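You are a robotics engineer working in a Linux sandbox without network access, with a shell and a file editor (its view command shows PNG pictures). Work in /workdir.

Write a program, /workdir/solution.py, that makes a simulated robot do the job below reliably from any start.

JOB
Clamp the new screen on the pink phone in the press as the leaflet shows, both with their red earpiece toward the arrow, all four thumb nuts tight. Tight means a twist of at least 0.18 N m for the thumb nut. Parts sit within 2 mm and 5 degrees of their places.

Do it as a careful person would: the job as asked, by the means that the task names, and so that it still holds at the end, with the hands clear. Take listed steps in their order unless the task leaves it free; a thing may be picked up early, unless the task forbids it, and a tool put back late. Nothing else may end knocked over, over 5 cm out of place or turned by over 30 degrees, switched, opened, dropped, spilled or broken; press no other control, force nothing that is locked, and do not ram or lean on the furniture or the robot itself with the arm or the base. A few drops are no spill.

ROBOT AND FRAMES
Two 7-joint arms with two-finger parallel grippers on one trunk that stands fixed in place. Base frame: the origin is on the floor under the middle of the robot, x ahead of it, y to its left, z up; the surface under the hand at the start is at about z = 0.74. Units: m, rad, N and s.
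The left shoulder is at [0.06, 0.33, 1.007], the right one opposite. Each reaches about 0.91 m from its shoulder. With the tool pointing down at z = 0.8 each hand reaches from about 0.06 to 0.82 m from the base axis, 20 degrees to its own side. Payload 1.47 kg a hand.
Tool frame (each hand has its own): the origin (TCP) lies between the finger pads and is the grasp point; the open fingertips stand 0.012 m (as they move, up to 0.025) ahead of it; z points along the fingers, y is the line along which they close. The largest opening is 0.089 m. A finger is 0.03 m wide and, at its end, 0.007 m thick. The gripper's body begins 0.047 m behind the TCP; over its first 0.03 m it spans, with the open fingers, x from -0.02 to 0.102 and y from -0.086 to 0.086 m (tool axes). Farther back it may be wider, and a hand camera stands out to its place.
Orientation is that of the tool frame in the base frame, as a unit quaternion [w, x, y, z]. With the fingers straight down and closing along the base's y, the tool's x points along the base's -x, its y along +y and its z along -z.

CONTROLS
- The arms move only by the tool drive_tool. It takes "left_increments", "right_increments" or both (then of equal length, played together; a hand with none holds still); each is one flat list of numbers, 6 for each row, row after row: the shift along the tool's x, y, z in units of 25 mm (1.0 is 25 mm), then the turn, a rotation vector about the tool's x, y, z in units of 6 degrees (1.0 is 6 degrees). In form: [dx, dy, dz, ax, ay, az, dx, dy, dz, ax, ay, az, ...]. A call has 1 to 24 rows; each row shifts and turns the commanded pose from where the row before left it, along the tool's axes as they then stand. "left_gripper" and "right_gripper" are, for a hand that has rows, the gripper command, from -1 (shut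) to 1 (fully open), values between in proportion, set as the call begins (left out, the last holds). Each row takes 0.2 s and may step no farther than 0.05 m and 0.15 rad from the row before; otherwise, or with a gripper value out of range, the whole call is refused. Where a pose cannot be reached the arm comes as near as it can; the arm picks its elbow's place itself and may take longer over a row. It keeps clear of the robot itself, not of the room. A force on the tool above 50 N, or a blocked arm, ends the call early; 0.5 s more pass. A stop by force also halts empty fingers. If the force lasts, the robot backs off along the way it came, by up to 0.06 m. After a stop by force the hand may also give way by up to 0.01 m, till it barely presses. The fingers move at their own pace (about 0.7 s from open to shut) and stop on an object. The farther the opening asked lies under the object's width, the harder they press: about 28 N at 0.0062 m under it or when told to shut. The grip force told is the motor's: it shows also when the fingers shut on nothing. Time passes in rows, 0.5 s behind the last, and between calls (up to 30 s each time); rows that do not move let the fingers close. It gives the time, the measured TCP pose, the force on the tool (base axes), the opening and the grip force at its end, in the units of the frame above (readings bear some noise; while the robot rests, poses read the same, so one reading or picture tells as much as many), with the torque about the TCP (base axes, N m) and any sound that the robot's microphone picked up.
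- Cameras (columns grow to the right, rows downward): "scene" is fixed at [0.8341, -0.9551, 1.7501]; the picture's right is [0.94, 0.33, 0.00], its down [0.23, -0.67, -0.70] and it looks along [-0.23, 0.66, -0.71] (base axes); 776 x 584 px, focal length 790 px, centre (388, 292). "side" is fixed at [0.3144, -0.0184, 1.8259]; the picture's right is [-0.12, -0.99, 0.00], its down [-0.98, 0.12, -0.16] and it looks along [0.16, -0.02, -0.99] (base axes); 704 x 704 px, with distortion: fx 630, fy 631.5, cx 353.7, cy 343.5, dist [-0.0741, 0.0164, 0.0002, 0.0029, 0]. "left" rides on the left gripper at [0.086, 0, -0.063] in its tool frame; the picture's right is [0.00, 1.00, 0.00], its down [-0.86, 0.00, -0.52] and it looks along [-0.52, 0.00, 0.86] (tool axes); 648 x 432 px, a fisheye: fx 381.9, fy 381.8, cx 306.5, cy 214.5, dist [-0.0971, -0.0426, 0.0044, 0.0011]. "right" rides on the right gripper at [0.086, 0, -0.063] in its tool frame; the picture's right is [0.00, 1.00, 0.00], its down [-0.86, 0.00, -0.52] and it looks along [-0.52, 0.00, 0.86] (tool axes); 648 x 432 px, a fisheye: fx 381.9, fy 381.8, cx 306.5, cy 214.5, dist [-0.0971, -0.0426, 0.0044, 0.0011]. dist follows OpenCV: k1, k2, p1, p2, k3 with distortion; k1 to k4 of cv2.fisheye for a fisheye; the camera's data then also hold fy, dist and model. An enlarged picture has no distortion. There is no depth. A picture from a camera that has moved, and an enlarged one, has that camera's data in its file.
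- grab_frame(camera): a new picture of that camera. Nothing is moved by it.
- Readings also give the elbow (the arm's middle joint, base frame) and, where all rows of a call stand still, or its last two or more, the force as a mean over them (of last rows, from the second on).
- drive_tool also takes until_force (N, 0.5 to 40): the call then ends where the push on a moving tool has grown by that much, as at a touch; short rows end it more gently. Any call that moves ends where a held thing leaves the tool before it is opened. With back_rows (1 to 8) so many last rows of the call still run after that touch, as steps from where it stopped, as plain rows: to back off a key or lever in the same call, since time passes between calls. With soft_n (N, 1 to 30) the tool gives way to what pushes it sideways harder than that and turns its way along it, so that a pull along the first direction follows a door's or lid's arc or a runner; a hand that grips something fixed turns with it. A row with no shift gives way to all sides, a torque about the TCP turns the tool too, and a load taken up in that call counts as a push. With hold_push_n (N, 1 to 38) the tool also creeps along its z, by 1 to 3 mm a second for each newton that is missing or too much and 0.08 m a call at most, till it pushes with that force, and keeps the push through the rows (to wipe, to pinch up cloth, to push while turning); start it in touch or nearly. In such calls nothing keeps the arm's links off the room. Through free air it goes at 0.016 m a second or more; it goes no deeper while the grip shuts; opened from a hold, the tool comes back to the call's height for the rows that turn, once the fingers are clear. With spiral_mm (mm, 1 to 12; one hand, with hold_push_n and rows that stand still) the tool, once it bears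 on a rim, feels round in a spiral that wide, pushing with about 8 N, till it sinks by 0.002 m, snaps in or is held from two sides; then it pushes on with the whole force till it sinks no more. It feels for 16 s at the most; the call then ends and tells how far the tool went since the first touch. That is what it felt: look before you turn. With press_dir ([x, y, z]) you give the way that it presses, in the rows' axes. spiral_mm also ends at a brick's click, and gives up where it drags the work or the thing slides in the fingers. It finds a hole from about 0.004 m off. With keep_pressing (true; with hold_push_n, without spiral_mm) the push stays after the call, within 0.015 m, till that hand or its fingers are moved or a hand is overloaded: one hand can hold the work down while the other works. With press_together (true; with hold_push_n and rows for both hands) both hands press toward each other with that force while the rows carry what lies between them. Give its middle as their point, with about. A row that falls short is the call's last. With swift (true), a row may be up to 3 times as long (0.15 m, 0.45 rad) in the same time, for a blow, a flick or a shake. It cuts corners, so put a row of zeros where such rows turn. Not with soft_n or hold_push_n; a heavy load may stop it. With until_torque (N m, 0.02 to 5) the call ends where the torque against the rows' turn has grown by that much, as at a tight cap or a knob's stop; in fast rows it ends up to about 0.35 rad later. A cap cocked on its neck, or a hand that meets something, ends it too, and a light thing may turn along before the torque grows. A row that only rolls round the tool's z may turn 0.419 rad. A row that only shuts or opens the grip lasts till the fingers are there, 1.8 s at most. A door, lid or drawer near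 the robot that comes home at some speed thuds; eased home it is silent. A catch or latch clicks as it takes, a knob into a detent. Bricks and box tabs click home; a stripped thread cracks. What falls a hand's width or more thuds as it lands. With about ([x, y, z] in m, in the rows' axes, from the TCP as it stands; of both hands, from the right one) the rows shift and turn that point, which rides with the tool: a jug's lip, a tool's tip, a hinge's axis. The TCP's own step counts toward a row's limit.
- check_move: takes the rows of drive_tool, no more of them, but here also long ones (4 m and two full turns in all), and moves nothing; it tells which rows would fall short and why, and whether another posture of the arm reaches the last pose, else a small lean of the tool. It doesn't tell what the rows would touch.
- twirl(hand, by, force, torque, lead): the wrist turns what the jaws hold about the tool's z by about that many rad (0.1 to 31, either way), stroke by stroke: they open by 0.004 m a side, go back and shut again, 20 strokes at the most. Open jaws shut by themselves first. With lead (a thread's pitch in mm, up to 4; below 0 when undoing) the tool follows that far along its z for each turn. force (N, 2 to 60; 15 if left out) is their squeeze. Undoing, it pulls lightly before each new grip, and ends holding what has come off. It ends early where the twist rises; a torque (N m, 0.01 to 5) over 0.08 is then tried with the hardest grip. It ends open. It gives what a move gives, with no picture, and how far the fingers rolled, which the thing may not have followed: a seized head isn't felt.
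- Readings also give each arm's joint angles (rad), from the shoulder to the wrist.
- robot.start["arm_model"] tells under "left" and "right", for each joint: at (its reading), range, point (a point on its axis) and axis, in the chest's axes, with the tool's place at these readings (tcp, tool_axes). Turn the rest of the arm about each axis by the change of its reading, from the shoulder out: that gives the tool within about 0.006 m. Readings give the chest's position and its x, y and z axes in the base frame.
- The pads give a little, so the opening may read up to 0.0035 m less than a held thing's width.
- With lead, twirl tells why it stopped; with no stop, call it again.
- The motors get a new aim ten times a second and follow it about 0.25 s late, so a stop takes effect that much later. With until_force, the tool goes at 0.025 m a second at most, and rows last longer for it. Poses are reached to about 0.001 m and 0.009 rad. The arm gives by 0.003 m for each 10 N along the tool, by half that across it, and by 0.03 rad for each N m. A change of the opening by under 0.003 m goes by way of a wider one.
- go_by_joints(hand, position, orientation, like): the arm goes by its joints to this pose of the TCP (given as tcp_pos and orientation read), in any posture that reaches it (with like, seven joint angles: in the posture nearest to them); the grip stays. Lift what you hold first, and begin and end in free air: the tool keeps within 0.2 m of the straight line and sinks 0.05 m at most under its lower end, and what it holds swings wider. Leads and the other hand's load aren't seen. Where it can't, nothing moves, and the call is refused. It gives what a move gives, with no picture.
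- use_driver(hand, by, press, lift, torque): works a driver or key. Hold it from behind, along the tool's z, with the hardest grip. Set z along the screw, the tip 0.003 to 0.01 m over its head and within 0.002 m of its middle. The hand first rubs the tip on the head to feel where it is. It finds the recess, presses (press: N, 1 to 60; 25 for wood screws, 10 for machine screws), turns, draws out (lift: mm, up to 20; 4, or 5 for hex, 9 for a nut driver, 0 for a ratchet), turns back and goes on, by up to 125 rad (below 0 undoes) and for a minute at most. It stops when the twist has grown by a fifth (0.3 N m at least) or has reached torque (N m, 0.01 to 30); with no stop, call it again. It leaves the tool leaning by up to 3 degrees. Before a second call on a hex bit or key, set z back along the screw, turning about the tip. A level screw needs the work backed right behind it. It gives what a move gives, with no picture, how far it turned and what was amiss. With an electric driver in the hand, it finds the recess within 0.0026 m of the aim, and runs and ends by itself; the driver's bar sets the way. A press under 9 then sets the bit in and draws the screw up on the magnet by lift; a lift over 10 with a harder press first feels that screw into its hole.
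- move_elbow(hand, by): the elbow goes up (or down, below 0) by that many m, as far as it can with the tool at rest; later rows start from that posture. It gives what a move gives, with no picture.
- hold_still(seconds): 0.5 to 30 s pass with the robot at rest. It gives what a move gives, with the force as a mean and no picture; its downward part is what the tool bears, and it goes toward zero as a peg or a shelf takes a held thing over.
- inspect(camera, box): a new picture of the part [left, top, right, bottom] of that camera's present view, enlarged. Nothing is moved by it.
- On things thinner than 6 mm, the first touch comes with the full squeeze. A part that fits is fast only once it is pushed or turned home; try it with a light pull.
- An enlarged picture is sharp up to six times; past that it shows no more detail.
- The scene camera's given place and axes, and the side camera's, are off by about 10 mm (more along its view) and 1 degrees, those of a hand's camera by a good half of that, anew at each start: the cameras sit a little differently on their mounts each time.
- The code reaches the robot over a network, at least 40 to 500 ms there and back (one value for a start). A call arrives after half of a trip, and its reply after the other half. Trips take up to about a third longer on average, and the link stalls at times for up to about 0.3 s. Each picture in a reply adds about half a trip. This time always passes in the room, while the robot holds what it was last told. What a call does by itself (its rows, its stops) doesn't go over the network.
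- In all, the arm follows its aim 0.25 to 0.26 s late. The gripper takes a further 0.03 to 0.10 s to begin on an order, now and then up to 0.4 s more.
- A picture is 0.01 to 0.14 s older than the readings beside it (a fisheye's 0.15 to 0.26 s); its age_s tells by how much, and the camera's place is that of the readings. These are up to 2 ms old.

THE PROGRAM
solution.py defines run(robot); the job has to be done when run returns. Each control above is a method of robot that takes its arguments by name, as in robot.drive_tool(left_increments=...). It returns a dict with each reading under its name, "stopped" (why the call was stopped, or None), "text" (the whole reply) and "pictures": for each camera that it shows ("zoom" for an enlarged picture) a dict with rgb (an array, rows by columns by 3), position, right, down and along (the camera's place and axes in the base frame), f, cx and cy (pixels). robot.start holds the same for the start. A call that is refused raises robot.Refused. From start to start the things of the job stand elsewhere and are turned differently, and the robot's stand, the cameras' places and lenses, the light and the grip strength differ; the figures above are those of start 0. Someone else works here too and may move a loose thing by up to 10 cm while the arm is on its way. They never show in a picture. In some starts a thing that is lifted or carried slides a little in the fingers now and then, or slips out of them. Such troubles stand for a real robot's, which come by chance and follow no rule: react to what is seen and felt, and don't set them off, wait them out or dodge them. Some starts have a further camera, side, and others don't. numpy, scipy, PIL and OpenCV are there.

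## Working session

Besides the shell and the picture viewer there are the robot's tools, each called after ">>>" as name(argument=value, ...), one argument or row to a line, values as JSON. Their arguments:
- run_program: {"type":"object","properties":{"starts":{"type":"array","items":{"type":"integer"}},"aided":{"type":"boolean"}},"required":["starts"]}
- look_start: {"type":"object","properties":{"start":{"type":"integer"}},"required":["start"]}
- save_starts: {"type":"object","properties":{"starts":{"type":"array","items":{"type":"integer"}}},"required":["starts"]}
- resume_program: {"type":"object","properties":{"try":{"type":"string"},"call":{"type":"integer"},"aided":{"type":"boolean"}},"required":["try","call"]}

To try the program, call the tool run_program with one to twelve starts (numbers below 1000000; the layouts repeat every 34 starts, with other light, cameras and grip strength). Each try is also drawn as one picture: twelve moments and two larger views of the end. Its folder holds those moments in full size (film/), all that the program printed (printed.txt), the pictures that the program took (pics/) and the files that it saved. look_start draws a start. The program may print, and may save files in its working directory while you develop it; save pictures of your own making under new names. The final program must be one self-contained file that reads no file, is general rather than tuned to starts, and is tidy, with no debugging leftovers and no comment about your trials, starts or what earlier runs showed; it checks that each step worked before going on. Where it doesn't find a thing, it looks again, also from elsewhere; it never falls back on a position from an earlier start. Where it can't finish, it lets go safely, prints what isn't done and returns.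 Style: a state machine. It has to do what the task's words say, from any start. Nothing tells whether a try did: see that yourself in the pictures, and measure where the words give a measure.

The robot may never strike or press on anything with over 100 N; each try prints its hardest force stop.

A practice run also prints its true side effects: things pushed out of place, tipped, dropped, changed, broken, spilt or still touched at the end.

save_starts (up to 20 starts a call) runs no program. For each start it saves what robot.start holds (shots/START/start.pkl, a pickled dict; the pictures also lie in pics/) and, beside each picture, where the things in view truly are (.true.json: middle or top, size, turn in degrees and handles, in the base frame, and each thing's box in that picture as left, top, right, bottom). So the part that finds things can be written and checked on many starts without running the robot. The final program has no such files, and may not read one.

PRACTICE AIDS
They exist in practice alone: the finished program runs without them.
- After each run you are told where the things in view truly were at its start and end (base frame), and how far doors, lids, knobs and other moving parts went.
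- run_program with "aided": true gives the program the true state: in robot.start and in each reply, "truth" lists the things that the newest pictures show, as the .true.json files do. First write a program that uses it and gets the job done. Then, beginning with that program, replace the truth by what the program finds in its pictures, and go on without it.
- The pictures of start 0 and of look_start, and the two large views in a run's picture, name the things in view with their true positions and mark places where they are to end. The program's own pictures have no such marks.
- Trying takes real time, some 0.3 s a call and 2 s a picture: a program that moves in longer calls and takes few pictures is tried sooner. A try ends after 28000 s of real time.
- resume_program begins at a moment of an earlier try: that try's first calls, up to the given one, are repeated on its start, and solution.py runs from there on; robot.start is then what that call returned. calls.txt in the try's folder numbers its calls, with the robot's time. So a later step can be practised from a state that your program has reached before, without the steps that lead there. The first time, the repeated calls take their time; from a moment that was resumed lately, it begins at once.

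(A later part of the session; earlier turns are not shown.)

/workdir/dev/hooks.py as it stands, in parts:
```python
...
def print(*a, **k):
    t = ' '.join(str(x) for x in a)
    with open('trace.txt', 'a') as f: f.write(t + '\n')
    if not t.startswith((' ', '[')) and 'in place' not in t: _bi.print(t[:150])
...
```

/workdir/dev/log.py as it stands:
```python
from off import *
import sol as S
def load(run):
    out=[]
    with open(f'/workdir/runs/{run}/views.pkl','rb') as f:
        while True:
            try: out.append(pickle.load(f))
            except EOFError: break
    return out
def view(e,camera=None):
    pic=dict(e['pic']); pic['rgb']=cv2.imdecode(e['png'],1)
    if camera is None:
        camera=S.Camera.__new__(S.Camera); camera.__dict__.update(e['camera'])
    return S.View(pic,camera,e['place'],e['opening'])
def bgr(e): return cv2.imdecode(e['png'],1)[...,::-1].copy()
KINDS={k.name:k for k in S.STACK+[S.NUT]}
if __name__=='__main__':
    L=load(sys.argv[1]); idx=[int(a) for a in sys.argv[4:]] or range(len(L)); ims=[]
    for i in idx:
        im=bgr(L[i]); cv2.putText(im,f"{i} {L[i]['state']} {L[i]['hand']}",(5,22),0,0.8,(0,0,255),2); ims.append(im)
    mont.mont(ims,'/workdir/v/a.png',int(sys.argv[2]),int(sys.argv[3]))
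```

```bash
cd /workdir/runs && sed -n '/TIGHTEN/,$p' 013_start3/trace.txt | grep -v settle | cut -c1-250; for s in 1 5 6 8 12; do grep -h "holds" 013_start$s/trace.txt | tr '\n' ' '; grep -h "PROVE\|PARK" 013_start$s/trace.txt | cut -c1-30 | tr '\n' ' '; echo; done; echo; sed -n '/SEAT pressure plate/,/NEXT_PART/p' 013_start12/trace.txt | cut -c1-250
```

```text
[c445 1008s/1154s] TIGHTEN thumb nut right
      call 450 twirl {'by': 25.0, 'torque': 0.06} ['fingers rolled: 1.484', 'strokes: 3', 'stopped: the twist at the wrist rose to the torque asked for'] [0.5858, 0.0469, 0.8128] F [0.5, -0.4, 0.3] T [0.02, 0.03, 0.01] w 0.039
      call 461 twirl {'by': 25.0, 'torque': 0.06} ['fingers rolled: 2.025', 'strokes: 3', 'stopped: the twist at the wrist rose to the torque asked for'] [0.674, -0.057, 0.8132] F [-0.1, -0.3, -0.5] T [-0.03, -0.03, -0.01] w 0.0387
      call 471 twirl {'by': 25.0, 'torque': 0.06} ['fingers rolled: 2.269', 'strokes: 3', 'stopped: the twist at the wrist rose to the torque asked for'] [0.6743, 0.0471, 0.8128] F [0.5, 0.4, 0.2] T [-0.03, 0.01, 0.01] w 0.0368
      call 480 twirl {'by': 25.0, 'torque': 0.06} ['fingers rolled: 2.705', 'strokes: 3', 'stopped: the twist at the wrist rose to the torque asked for'] [0.5861, -0.0569, 0.8127] F [0.5, -0.6, 0.0] T [-0.03, 0.03, 0.01] w 0.0392
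      call 488 twirl {'by': 25.0, 'torque': 0.27} ['fingers rolled: 0.192', 'strokes: 2', 'stopped: the twist at the wrist rose to the torque asked for'] [0.5858, 0.047, 0.814] F [0.0, 0.7, -0.1] T [0.04, 0.0, 0.02] w 0.0382
      call 497 twirl {'by': 25.0, 'torque': 0.27} ['fingers rolled: 0.96', 'strokes: 2', 'stopped: the twist at the wrist rose to the torque asked for'] [0.674, -0.0573, 0.8136] F [0.4, 0.3, -0.5] T [0.0, 0.04, -0.01] w 0.0387
      call 506 twirl {'by': 25.0, 'torque': 0.27} ['fingers rolled: 0.96', 'strokes: 2', 'stopped: the twist at the wrist rose to the torque asked for'] [0.673, 0.0475, 0.8127] F [0.0, 0.5, 0.1] T [0.03, 0.0, -0.01] w 0.0383
      call 513 twirl {'by': 25.0, 'torque': 0.27} ['fingers rolled: 0.367', 'strokes: 2', 'stopped: the twist at the wrist rose to the torque asked for'] [0.5861, -0.0573, 0.8135] F [0.1, 0.3, 0.1] T [-0.02, 0.0, 0.0] w 0.037
[c515 1157s/1370s] PROVE thumb nut left
a thumb nut holds 0.25 N m
a thumb nut holds 0.32 N m
a thumb nut holds 0.33 N m
a thumb nut holds 0.36 N m
[c585 1244s/1462s] PARK thumb nut left
the screen is clamped
real 1246s calls 586
a thumb nut holds 0.26 N m a thumb nut holds 0.27 N m a thumb nut holds 0.28 N m a thumb nut holds 0.27 N m [c640 1333s/1610s] PROVE thumb [c699 1393s/1678s] PARK thumb  
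a thumb nut holds 0.39 N m a thumb nut holds 0.28 N m a thumb nut holds 0.27 N m a thumb nut holds 0.27 N m [c550 1217s/1523s] PROVE thumb [c605 1274s/1593s] PARK thumb  
a thumb nut holds 0.34 N m a thumb nut holds 0.26 N m a thumb nut holds 0.35 N m a thumb nut holds 0.28 N m [c560 1248s/1513s] PROVE thumb [c632 1330s/1601s] PARK thumb  
a thumb nut holds 0.35 N m a thumb nut holds 0.36 N m a thumb nut holds 0.32 N m a thumb nut holds 0.25 N m [c528 1236s/1540s] PROVE thumb [c600 1338s/1640s] PARK thumb  
a thumb nut holds 0.35 N m a thumb nut holds 0.29 N m a thumb nut holds 0.27 N m a thumb nut holds 0.31 N m [c532 1250s/1564s] PROVE thumb [c589 1320s/1643s] PARK thumb  

[c197 343s/356s] SEAT pressure plate right
   measure #54 [630.86  94.58 802.77] y89.9 t0.4 share 0.68 err [-0.26 -0.45 -1.23] truth y90.0 t0 hold [-1.71 -0.01 45.31] y-10.3 t3.1
   settle 7 calls [-0.35 -0.22  0.24] [-2.85  5.33 -0.53] 
   measure #55 [630.43  95.01 793.25] y89.9 t0.2 share 0.68 err [ 0.47 -0.94 -0.75] truth y90.0 t0 hold [-1.69 -0.05 45.33] y-10.3 t3.1
      call 210 drive_tool {'until_force': 5} ['TOUCH'] [0.6297, 0.0948, 0.8243] F [0.5, 0.2, -0.6] T [0.1, -0.05, 0.0] w 0.0257
   lower gap 3.0 [629.82  95.55 778.95] y89.9 t0.1 F [0.5, 0.2, -0.6]
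      call 211 drive_tool {'hold_push_n': 6, 'soft_n': 1.5} [] [0.6298, 0.0947, 0.8243] F [-0.7, -0.6, 3.4] T [-0.04, 0.24, 0.03] w 0.0257
   measure #56 [630.16  95.69 778.86] y89.9 t0.2 share 0.55 err [ 0.15 -0.26 -1.14] truth y90.0 t0 hold [-1.8  -0.05 45.42] y-10.3 t3.7
   tool [628.2  91.  880.1] y79.7 t3.2 w 0.0348 j [0.815, 0.984, -0.412, 0.867, 0.389, 1.304, -0.904]
[c215 374s/387s] CHECK pressure plate right
   measure #57 [630.26  95.56 778.97] y89.9 t0.1 share 0.57 err [ 0.27 -0.4  -1.03] truth y90.0 t0 
CHECK: the pressure plate does not sit right
[c217 376s/388s] RECOVER pressure plate right
[c219 379s/391s] FIND pressure plate right
   found [630.07  95.81 778.76] y89.9 t0.0
[c219 380s/391s] APPROACH pressure plate right
   measure #60 [629.26  95.8  778.55] y89.9 t0.3 share 0.66 err [-0.83 -0.18 -1.45] truth y90.0 t0 
   grasp left [629.02  95.86 823.6 ] y-20.1 t0.3 in part [ 0.   -0.   45.05] y-110.0 t0.0 stretch 0.542
[c225 397s/406s] GRASP pressure plate left
   settle 1 calls [ 0.08 -0.03  0.6 ] [ 1.46 -0.81  0.6 ] 
   measure #61 [629.36  95.84 778.78] y90.0 t0.3 share 0.59 err [-0.71 -0.12 -1.22] truth y90.0 t0 
   settle 1 calls [0.32 0.24 0.6 ] [ 1.46 -0.81  0.6 ] 
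   tool [628.8  96.5 849.7] y-20.0 t0.4 w 0.0258 j [0.424, 0.599, -0.042, 1.555, 0.028, 0.983, 0.024]
[c232 411s/424s] CARRY pressure plate left
   measure #62 [629.62  96.13 804.32] y90.1 t0.4 share 0.73 err [-0.46  0.2  -0.68] truth y90.0 t0 hold [ 0.41  0.15 45.19] y-110.0 t0.3
[c234 415s/425s] SEAT pressure plate left
   measure #63 [630.68  94.51 801.75] y90.0 t0.4 share 0.75 err [-0.4   0.59 -1.25] truth y90.0 t0 hold [ 0.46  0.15 45.16] y-110.0 t0.3
   settle 8 calls [ 0.29 -0.41 -0.16] [-2.35  1.83 -0.08] 
   measure #64 [629.68  94.75 792.7 ] y90.1 t0.2 share 0.76 err [-0.33  0.7  -1.3 ] truth y90.0 t0 hold [ 0.43  0.15 45.2 ] y-110.0 t0.3
      call 248 drive_tool {'until_force': 5} ['TOUCH'] [0.6298, 0.0946, 0.824] F [0.0, 0.8, -0.1] T [-0.05, 0.01, 0.0] w 0.0258
   lower gap 2.9 [630.24  94.29 778.8 ] y90.0 t0.2 F [0.0, 0.8, -0.1]
   tool [629.1  94.1 884.1] y-20.0 t0.1 w 0.0347 j [0.422, 0.565, -0.037, 1.504, 0.021, 1.07, 0.031]
[c250 435s/448s] CHECK pressure plate left
   measure #65 [630.54  93.89 778.61] y90.0 t0.3 share 0.61 err [-0.54 -0.11 -1.39] truth y90.0 t0 
the pressure plate is in place
   miss [-0.92 -0.36  2.7 ] y0.0 t0.3
[c252 437s/449s] NEXT_PART pressure plate left
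```

```bash
cd /workdir/runs && grep -h -B1 -A0 "lower gap" 013_start*/trace.txt | grep -v "^--" | grep "lower" | awk '{print $3}' | tr '\n' ' '; echo; for k in "green silicone pad" "pink phone" "new screen" "yellow foam pad" "pressure plate"; do echo "$k"; for s in 1 3 4 5 6 8 11 12 16; do sed -n "/SEAT $k/,/CHECK/p" 013_start$s/trace.txt | grep "lower gap" | awk '{printf "%s ", $3}'; echo -n "| "; done; echo; done; sed -n 1,30p 013_start3/calls.txt | cut -c1-150
```

```text
0.1 0.1 -0.1 -0.2 -1.1 0.1 1.0 0.3 -0.3 0.1 0.0 0.5 -0.1 0.4 0.1 -0.3 -0.3 0.5 0.3 -1.6 0.4 0.6 -0.2 -0.2 -0.1 -0.3 -0.0 3.0 2.9 0.6 0.2 0.0 -0.4 0.1 0.0 -0.1 -0.4 1.4 -0.7 2.9 0.3 0.4 0.2 -0.1 -0.2 -0.1 0.3 0.9 0.6 1.2 0.7 0.8 0.4 16.6 0.4 0.1 -0.3 -0.7 0.3 0.1 0.3 0.4 0.1 0.0 1.3 -0.9 -0.4 0.5 0.6 0.3 0.1 0.0 0.8 0.7 17.2 0.3 0.3 0.0 -0.7 0.3 0.5 0.5 0.6 0.6 0.1 0.6 0.1 -0.1 -0.2 -0.6 -1.1 0.6 0.3 0.3 0.5 0.3 0.4 0.2 
green silicone pad
0.1 | -0.1 | 16.6 | 0.4 | 17.2 | 0.1 | -0.1 | -0.2 | 0.0 | 
pink phone
0.1 | -0.2 | 0.4 | 0.1 | 0.3 | -0.1 | 0.4 | -0.1 | -0.1 | 
new screen
-0.1 | -0.1 | 0.1 | 0.0 | 0.3 | -0.2 | 0.1 | -0.3 | -0.4 | 
yellow foam pad
-0.2 | 0.3 | -0.3 | 1.3 | 0.0 | -0.6 | -0.3 | -0.0 | 1.4 | 
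pressure plate
-1.1 | 0.9 | -0.7 | -0.9 | -0.7 | -1.1 | -0.3 | 3.0 2.9 | -0.7 | 
1 1.1 s hold_still
2 1.2 s grab_frame
3 2.4 s hold_still
4 2.5 s grab_frame
5 15.7 s drive_tool
6 17.3 s drive_tool
7 22.7 s drive_tool
8 24.3 s drive_tool
9 29.8 s drive_tool
10 31.1 s drive_tool
11 32.2 s hold_still
12 32.2 s inspect
13 33.5 s hold_still
14 33.5 s grab_frame
15 36.4 s drive_tool
16 37.5 s hold_still
17 37.5 s inspect
18 38.7 s hold_still
19 38.8 s grab_frame
20 43.3 s drive_tool
21 44.4 s hold_still
22 44.4 s inspect
23 45.6 s hold_still
24 45.7 s grab_frame
25 49.8 s drive_tool
26 50.9 s hold_still
27 50.9 s inspect
28 52.1 s hold_still
29 52.2 s grab_frame
30 57.1 s drive_tool
```

```bash
cd /workdir/runs && ls 013_start12; sed -n '/SEAT yellow/,/NEXT_PART/p' 013_start12/trace.txt | cut -c1-200; grep -A1 "CHECK thumb" 013_start12/trace.txt | grep measure | cut -c1-200;  sed -n '/TIGHTEN/,$p' 013_start12/trace.txt | grep twirl | cut -c1-220; cd ../dev; python3 - <<'E'
from log import *
L=load('013_start12')
for e in L[55:]:
    if e['truth']:
        for t in e['truth']:
            if 'plate' in t['name']: print(e['n'],e['state'],t['centre'],t.get('size'),end=' | ')
print(L[-1]['press'][:3,3])
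E
```

```text
calls.txt
film
film.png
pics
printed.txt
solution.py
trace.txt
views.pkl
[c171 299s/312s] SEAT yellow foam pad right
   measure #47 [628.48  94.65 783.17] y90.0 t0.3 share 0.85 err [ 0.48  0.67 -0.83] truth y-90.0 t0 hold [ 0.35  0.06 23.03] y-0.0 t1.0
   settle 1 calls [-0.14 -0.2   0.16] [-1.03 -5.4   0.84] 
   measure #48 [630.08  95.25 775.1 ] y90.1 t0.2 share 0.84 err [0.07 0.24 0.1 ] truth y-90.0 t0 hold [ 0.34  0.03 23.1 ] y-0.0 t1.0
      call 178 drive_tool {'until_force': 5} ['TOUCH'] [0.6302, 0.0949, 0.791] F [1.0, -0.1, 0.9] T [-0.01, -0.03, -0.01] w 0.058
   lower gap -0.0 [630.62  95.3  767.9 ] y90.2 t0.1 F [1.0, -0.1, 0.9]
   tool [629.3  94.7 851.8] y90.2 t1.0 w 0.0668 j [0.815, 1.079, -0.429, 0.775, 0.38, 1.328, -1.058]
[c180 315s/328s] CHECK yellow foam pad right
   measure #49 [630.55  95.26 768.27] y90.0 t0.2 share 0.96 err [-0.46  0.26  0.27] truth y-90.0 t0 
the yellow foam pad is in place
   miss [ 0.45 -0.38  0.36] y0.0 t0.2
[c182 318s/329s] NEXT_PART yellow foam pad right
   measure #77 [586.2  146.54 787.89] y-30.7 t0.2 share 0.91 err [ 0.21 -0.43  0.39] truth y177.0 t0 
   measure #78 [585.79 146.94 788.34] y94.5 t0.9 share 0.87 err [-0.2  -0.19  0.84] truth y142.0 t0 
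   measure #79 [585.83 146.82 787.99] y99.0 t1.4 share 0.88 err [-0.15 -0.37  0.49] truth y98.0 t0 
   measure #80 [586.02 147.28 784.91] y89.4 t1.0 share 0.93 err [-0.08  0.19  0.41] truth y-14.0 t0 
   measure #87 [674.23  42.62 784.46] y-2.2 t0.2 share 0.92 err [ 0.25 -0.37 -0.04] truth y134.0 t0 
   measure #94 [585.87  43.02 784.71] y23.1 t0.9 share 0.93 err [-0.2  -0.07  0.21] truth y-21.0 t0 
   measure #105 [673.98 147.23 784.23] y35.3 t0.6 share 0.92 err [-0.09  0.21 -0.27] truth y154.0 t0 
      call 474 twirl {'by': 25.0, 'torque': 0.06} ['fingers rolled: 4.538', 'strokes: 4', 'stopped: the twist at the wrist rose to the torque asked for'] [0.5864, 0.1465, 0.8128] F [0.2, -0.8, 0.0] T [0.02, 0.01, 0.0] w 
      call 481 twirl {'by': 25.0, 'torque': 0.06} ['fingers rolled: 1.71', 'strokes: 3', 'stopped: the twist at the wrist rose to the torque asked for'] [0.6738, 0.0424, 0.8134] F [-0.2, -0.6, 0.4] T [0.02, 0.04, 0.04] w
      call 489 twirl {'by': 25.0, 'torque': 0.06} ['fingers rolled: 2.356', 'strokes: 3', 'stopped: the twist at the wrist rose to the torque asked for'] [0.6742, 0.1473, 0.8136] F [-0.4, -0.1, 0.9] T [-0.02, 0.0, 0.02] 
      call 498 twirl {'by': 25.0, 'torque': 0.06} ['fingers rolled: 5.707', 'strokes: 4', 'stopped: the twist at the wrist rose to the torque asked for'] [0.5861, 0.0428, 0.8137] F [-0.1, 0.3, 0.1] T [0.0, -0.03, 0.0] w 
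      call 506 twirl {'by': 25.0, 'torque': 0.27} ['fingers rolled: 0.384', 'strokes: 2', 'stopped: the twist at the wrist rose to the torque asked for'] [0.5861, 0.1468, 0.8141] F [-0.4, 0.4, 0.0] T [-0.04, 0.02, -0.03]
      call 513 twirl {'by': 25.0, 'torque': 0.27} ['fingers rolled: 1.484', 'strokes: 3', 'stopped: the twist at the wrist rose to the torque asked for'] [0.6738, 0.0425, 0.813] F [0.3, 0.3, 0.0] T [0.0, 0.03, 0.03] w 0.
      call 521 twirl {'by': 25.0, 'torque': 0.27} ['fingers rolled: 0.977', 'strokes: 2', 'stopped: the twist at the wrist rose to the torque asked for'] [0.6741, 0.1473, 0.8134] F [0.7, -0.2, -0.3] T [-0.01, 0.0, -0.01]
      call 530 twirl {'by': 25.0, 'torque': 0.27} ['fingers rolled: 0.977', 'strokes: 2', 'stopped: the twist at the wrist rose to the torque asked for'] [0.5853, 0.0436, 0.8128] F [-0.8, -0.2, -0.8] T [-0.01, -0.02, 0.0
55 seat [0.63, 0.096, 0.811] [0.132, 0.112, 0.034] | 56 seat [0.63, 0.096, 0.797] [0.132, 0.112, 0.034] | 57 check [0.63, 0.096, 0.797] [0.132, 0.112, 0.034] | 58 recover [0.63, 0.096, 0.797] [0.132, 0.112, 0.034] | 59 approach [0.63, 0.096, 0.797] [0.132, 0.112, 0.034] | 60 approach [0.63, 0.096, 0.797] [0.132, 0.112, 0.034] | 61 grasp [0.63, 0.096, 0.797] [0.132, 0.112, 0.034] | 62 carry [0.63, 0.096, 0.822] [0.132, 0.112, 0.034] | 63 seat [0.631, 0.094, 0.82] [0.132, 0.112, 0.034] | 64 seat [0.63, 0.094, 0.811] [0.132, 0.112, 0.034] | 65 check [0.631, 0.094, 0.797] [0.132, 0.112, 0.034] | 66 approach [0.631, 0.094, 0.797] [0.132, 0.112, 0.034] | 67 approach [0.631, 0.094, 0.797] [0.132, 0.112, 0.034] | 68 grasp [0.631, 0.094, 0.797] [0.132, 0.112, 0.034] | 69 carry [0.631, 0.094, 0.797] [0.132, 0.112, 0.034] | 70 seat [0.631, 0.094, 0.797] [0.132, 0.112, 0.034] | 71 seat [0.631, 0.094, 0.797] [0.132,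 0.112, 0.034] | 72 carry [0.631, 0.094, 0.797] [0.132, 0.112, 0.034] | 73 seat [0.631, 0.094, 0.797] [0.132, 0.112, 0.034] | 74 seat [0.631, 0.094, 0.797] [0.132, 0.112, 0.034] | 75 seat [0.631, 0.094, 0.797] [0.132, 0.112, 0.034] | 76 seat [0.631, 0.094, 0.797] [0.132, 0.112, 0.034] | 77 check [0.631, 0.094, 0.797] [0.132, 0.112, 0.034] | 78 check [0.631, 0.094, 0.797] [0.132, 0.112, 0.034] | 79 check [0.631, 0.094, 0.797] [0.132, 0.112, 0.034] | 80 check [0.63, 0.094, 0.793] [0.132, 0.112, 0.034] | 81 approach [0.63, 0.094, 0.793] [0.132, 0.112, 0.034] | 82 approach [0.63, 0.094, 0.793] [0.132, 0.112, 0.034] | 83 grasp [0.63, 0.094, 0.793] [0.132, 0.112, 0.034] | 84 carry [0.63, 0.094, 0.793] [0.132, 0.112, 0.034] | 85 seat [0.63, 0.094, 0.793] [0.132, 0.112, 0.034] | 86 seat [0.63, 0.094, 0.793] [0.132, 0.112, 0.034] | 87 check [0.63, 0.094, 0.793] [0.132, 0.112, 0.034] | 88 approach [0.63, 0.094, 0.793] [0.132, 0.112, 0.034] | 89 approach [0.63, 0.094, 0.793] [0.132, 0.112, 0.034] | 90 grasp [0.63, 0.094, 0.793] [0.132, 0.112, 0.034] | 91 carry [0.63, 0.094, 0.793] [0.132, 0.112, 0.034] | 92 seat [0.63, 0.094, 0.793] [0.132, 0.112, 0.034] | 93 seat [0.63, 0.094, 0.793] [0.132, 0.112, 0.034] | 94 check [0.63, 0.094, 0.793] [0.132, 0.112, 0.034] | 95 approach [0.63, 0.094, 0.793] [0.132, 0.112, 0.034] | 96 approach [0.63, 0.094, 0.793] [0.132, 0.112, 0.034] | 97 grasp [0.63, 0.094, 0.793] [0.132, 0.112, 0.034] | 98 carry [0.63, 0.094, 0.793] [0.132, 0.112, 0.034] | 99 approach [0.63, 0.094, 0.793] [0.132, 0.112, 0.034] | 100 approach [0.63, 0.094, 0.793] [0.132, 0.112, 0.034] | 101 grasp [0.63, 0.094, 0.793] [0.132, 0.112, 0.034] | 102 carry [0.63, 0.094, 0.793] [0.132, 0.112, 0.034] | 103 seat [0.63, 0.094, 0.793] [0.132, 0.112, 0.034] | 104 seat [0.63, 0.094, 0.793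] [0.132, 0.112, 0.034] | 105 check [0.63, 0.094, 0.793] [0.132, 0.112, 0.034] | [0.63 0.09 0.74]
```

```bash
cd /workdir/dev && python3 log.py 013_start12 2 750 $(python3 -c "
from log import *
L=load('013_start12'); print(*[e['n'] for e in L if e['state']=='calibrate' and e['pic'].get('model')!='fisheye'][1:4:2], 57, 65)")
```

```text
(no output)
```

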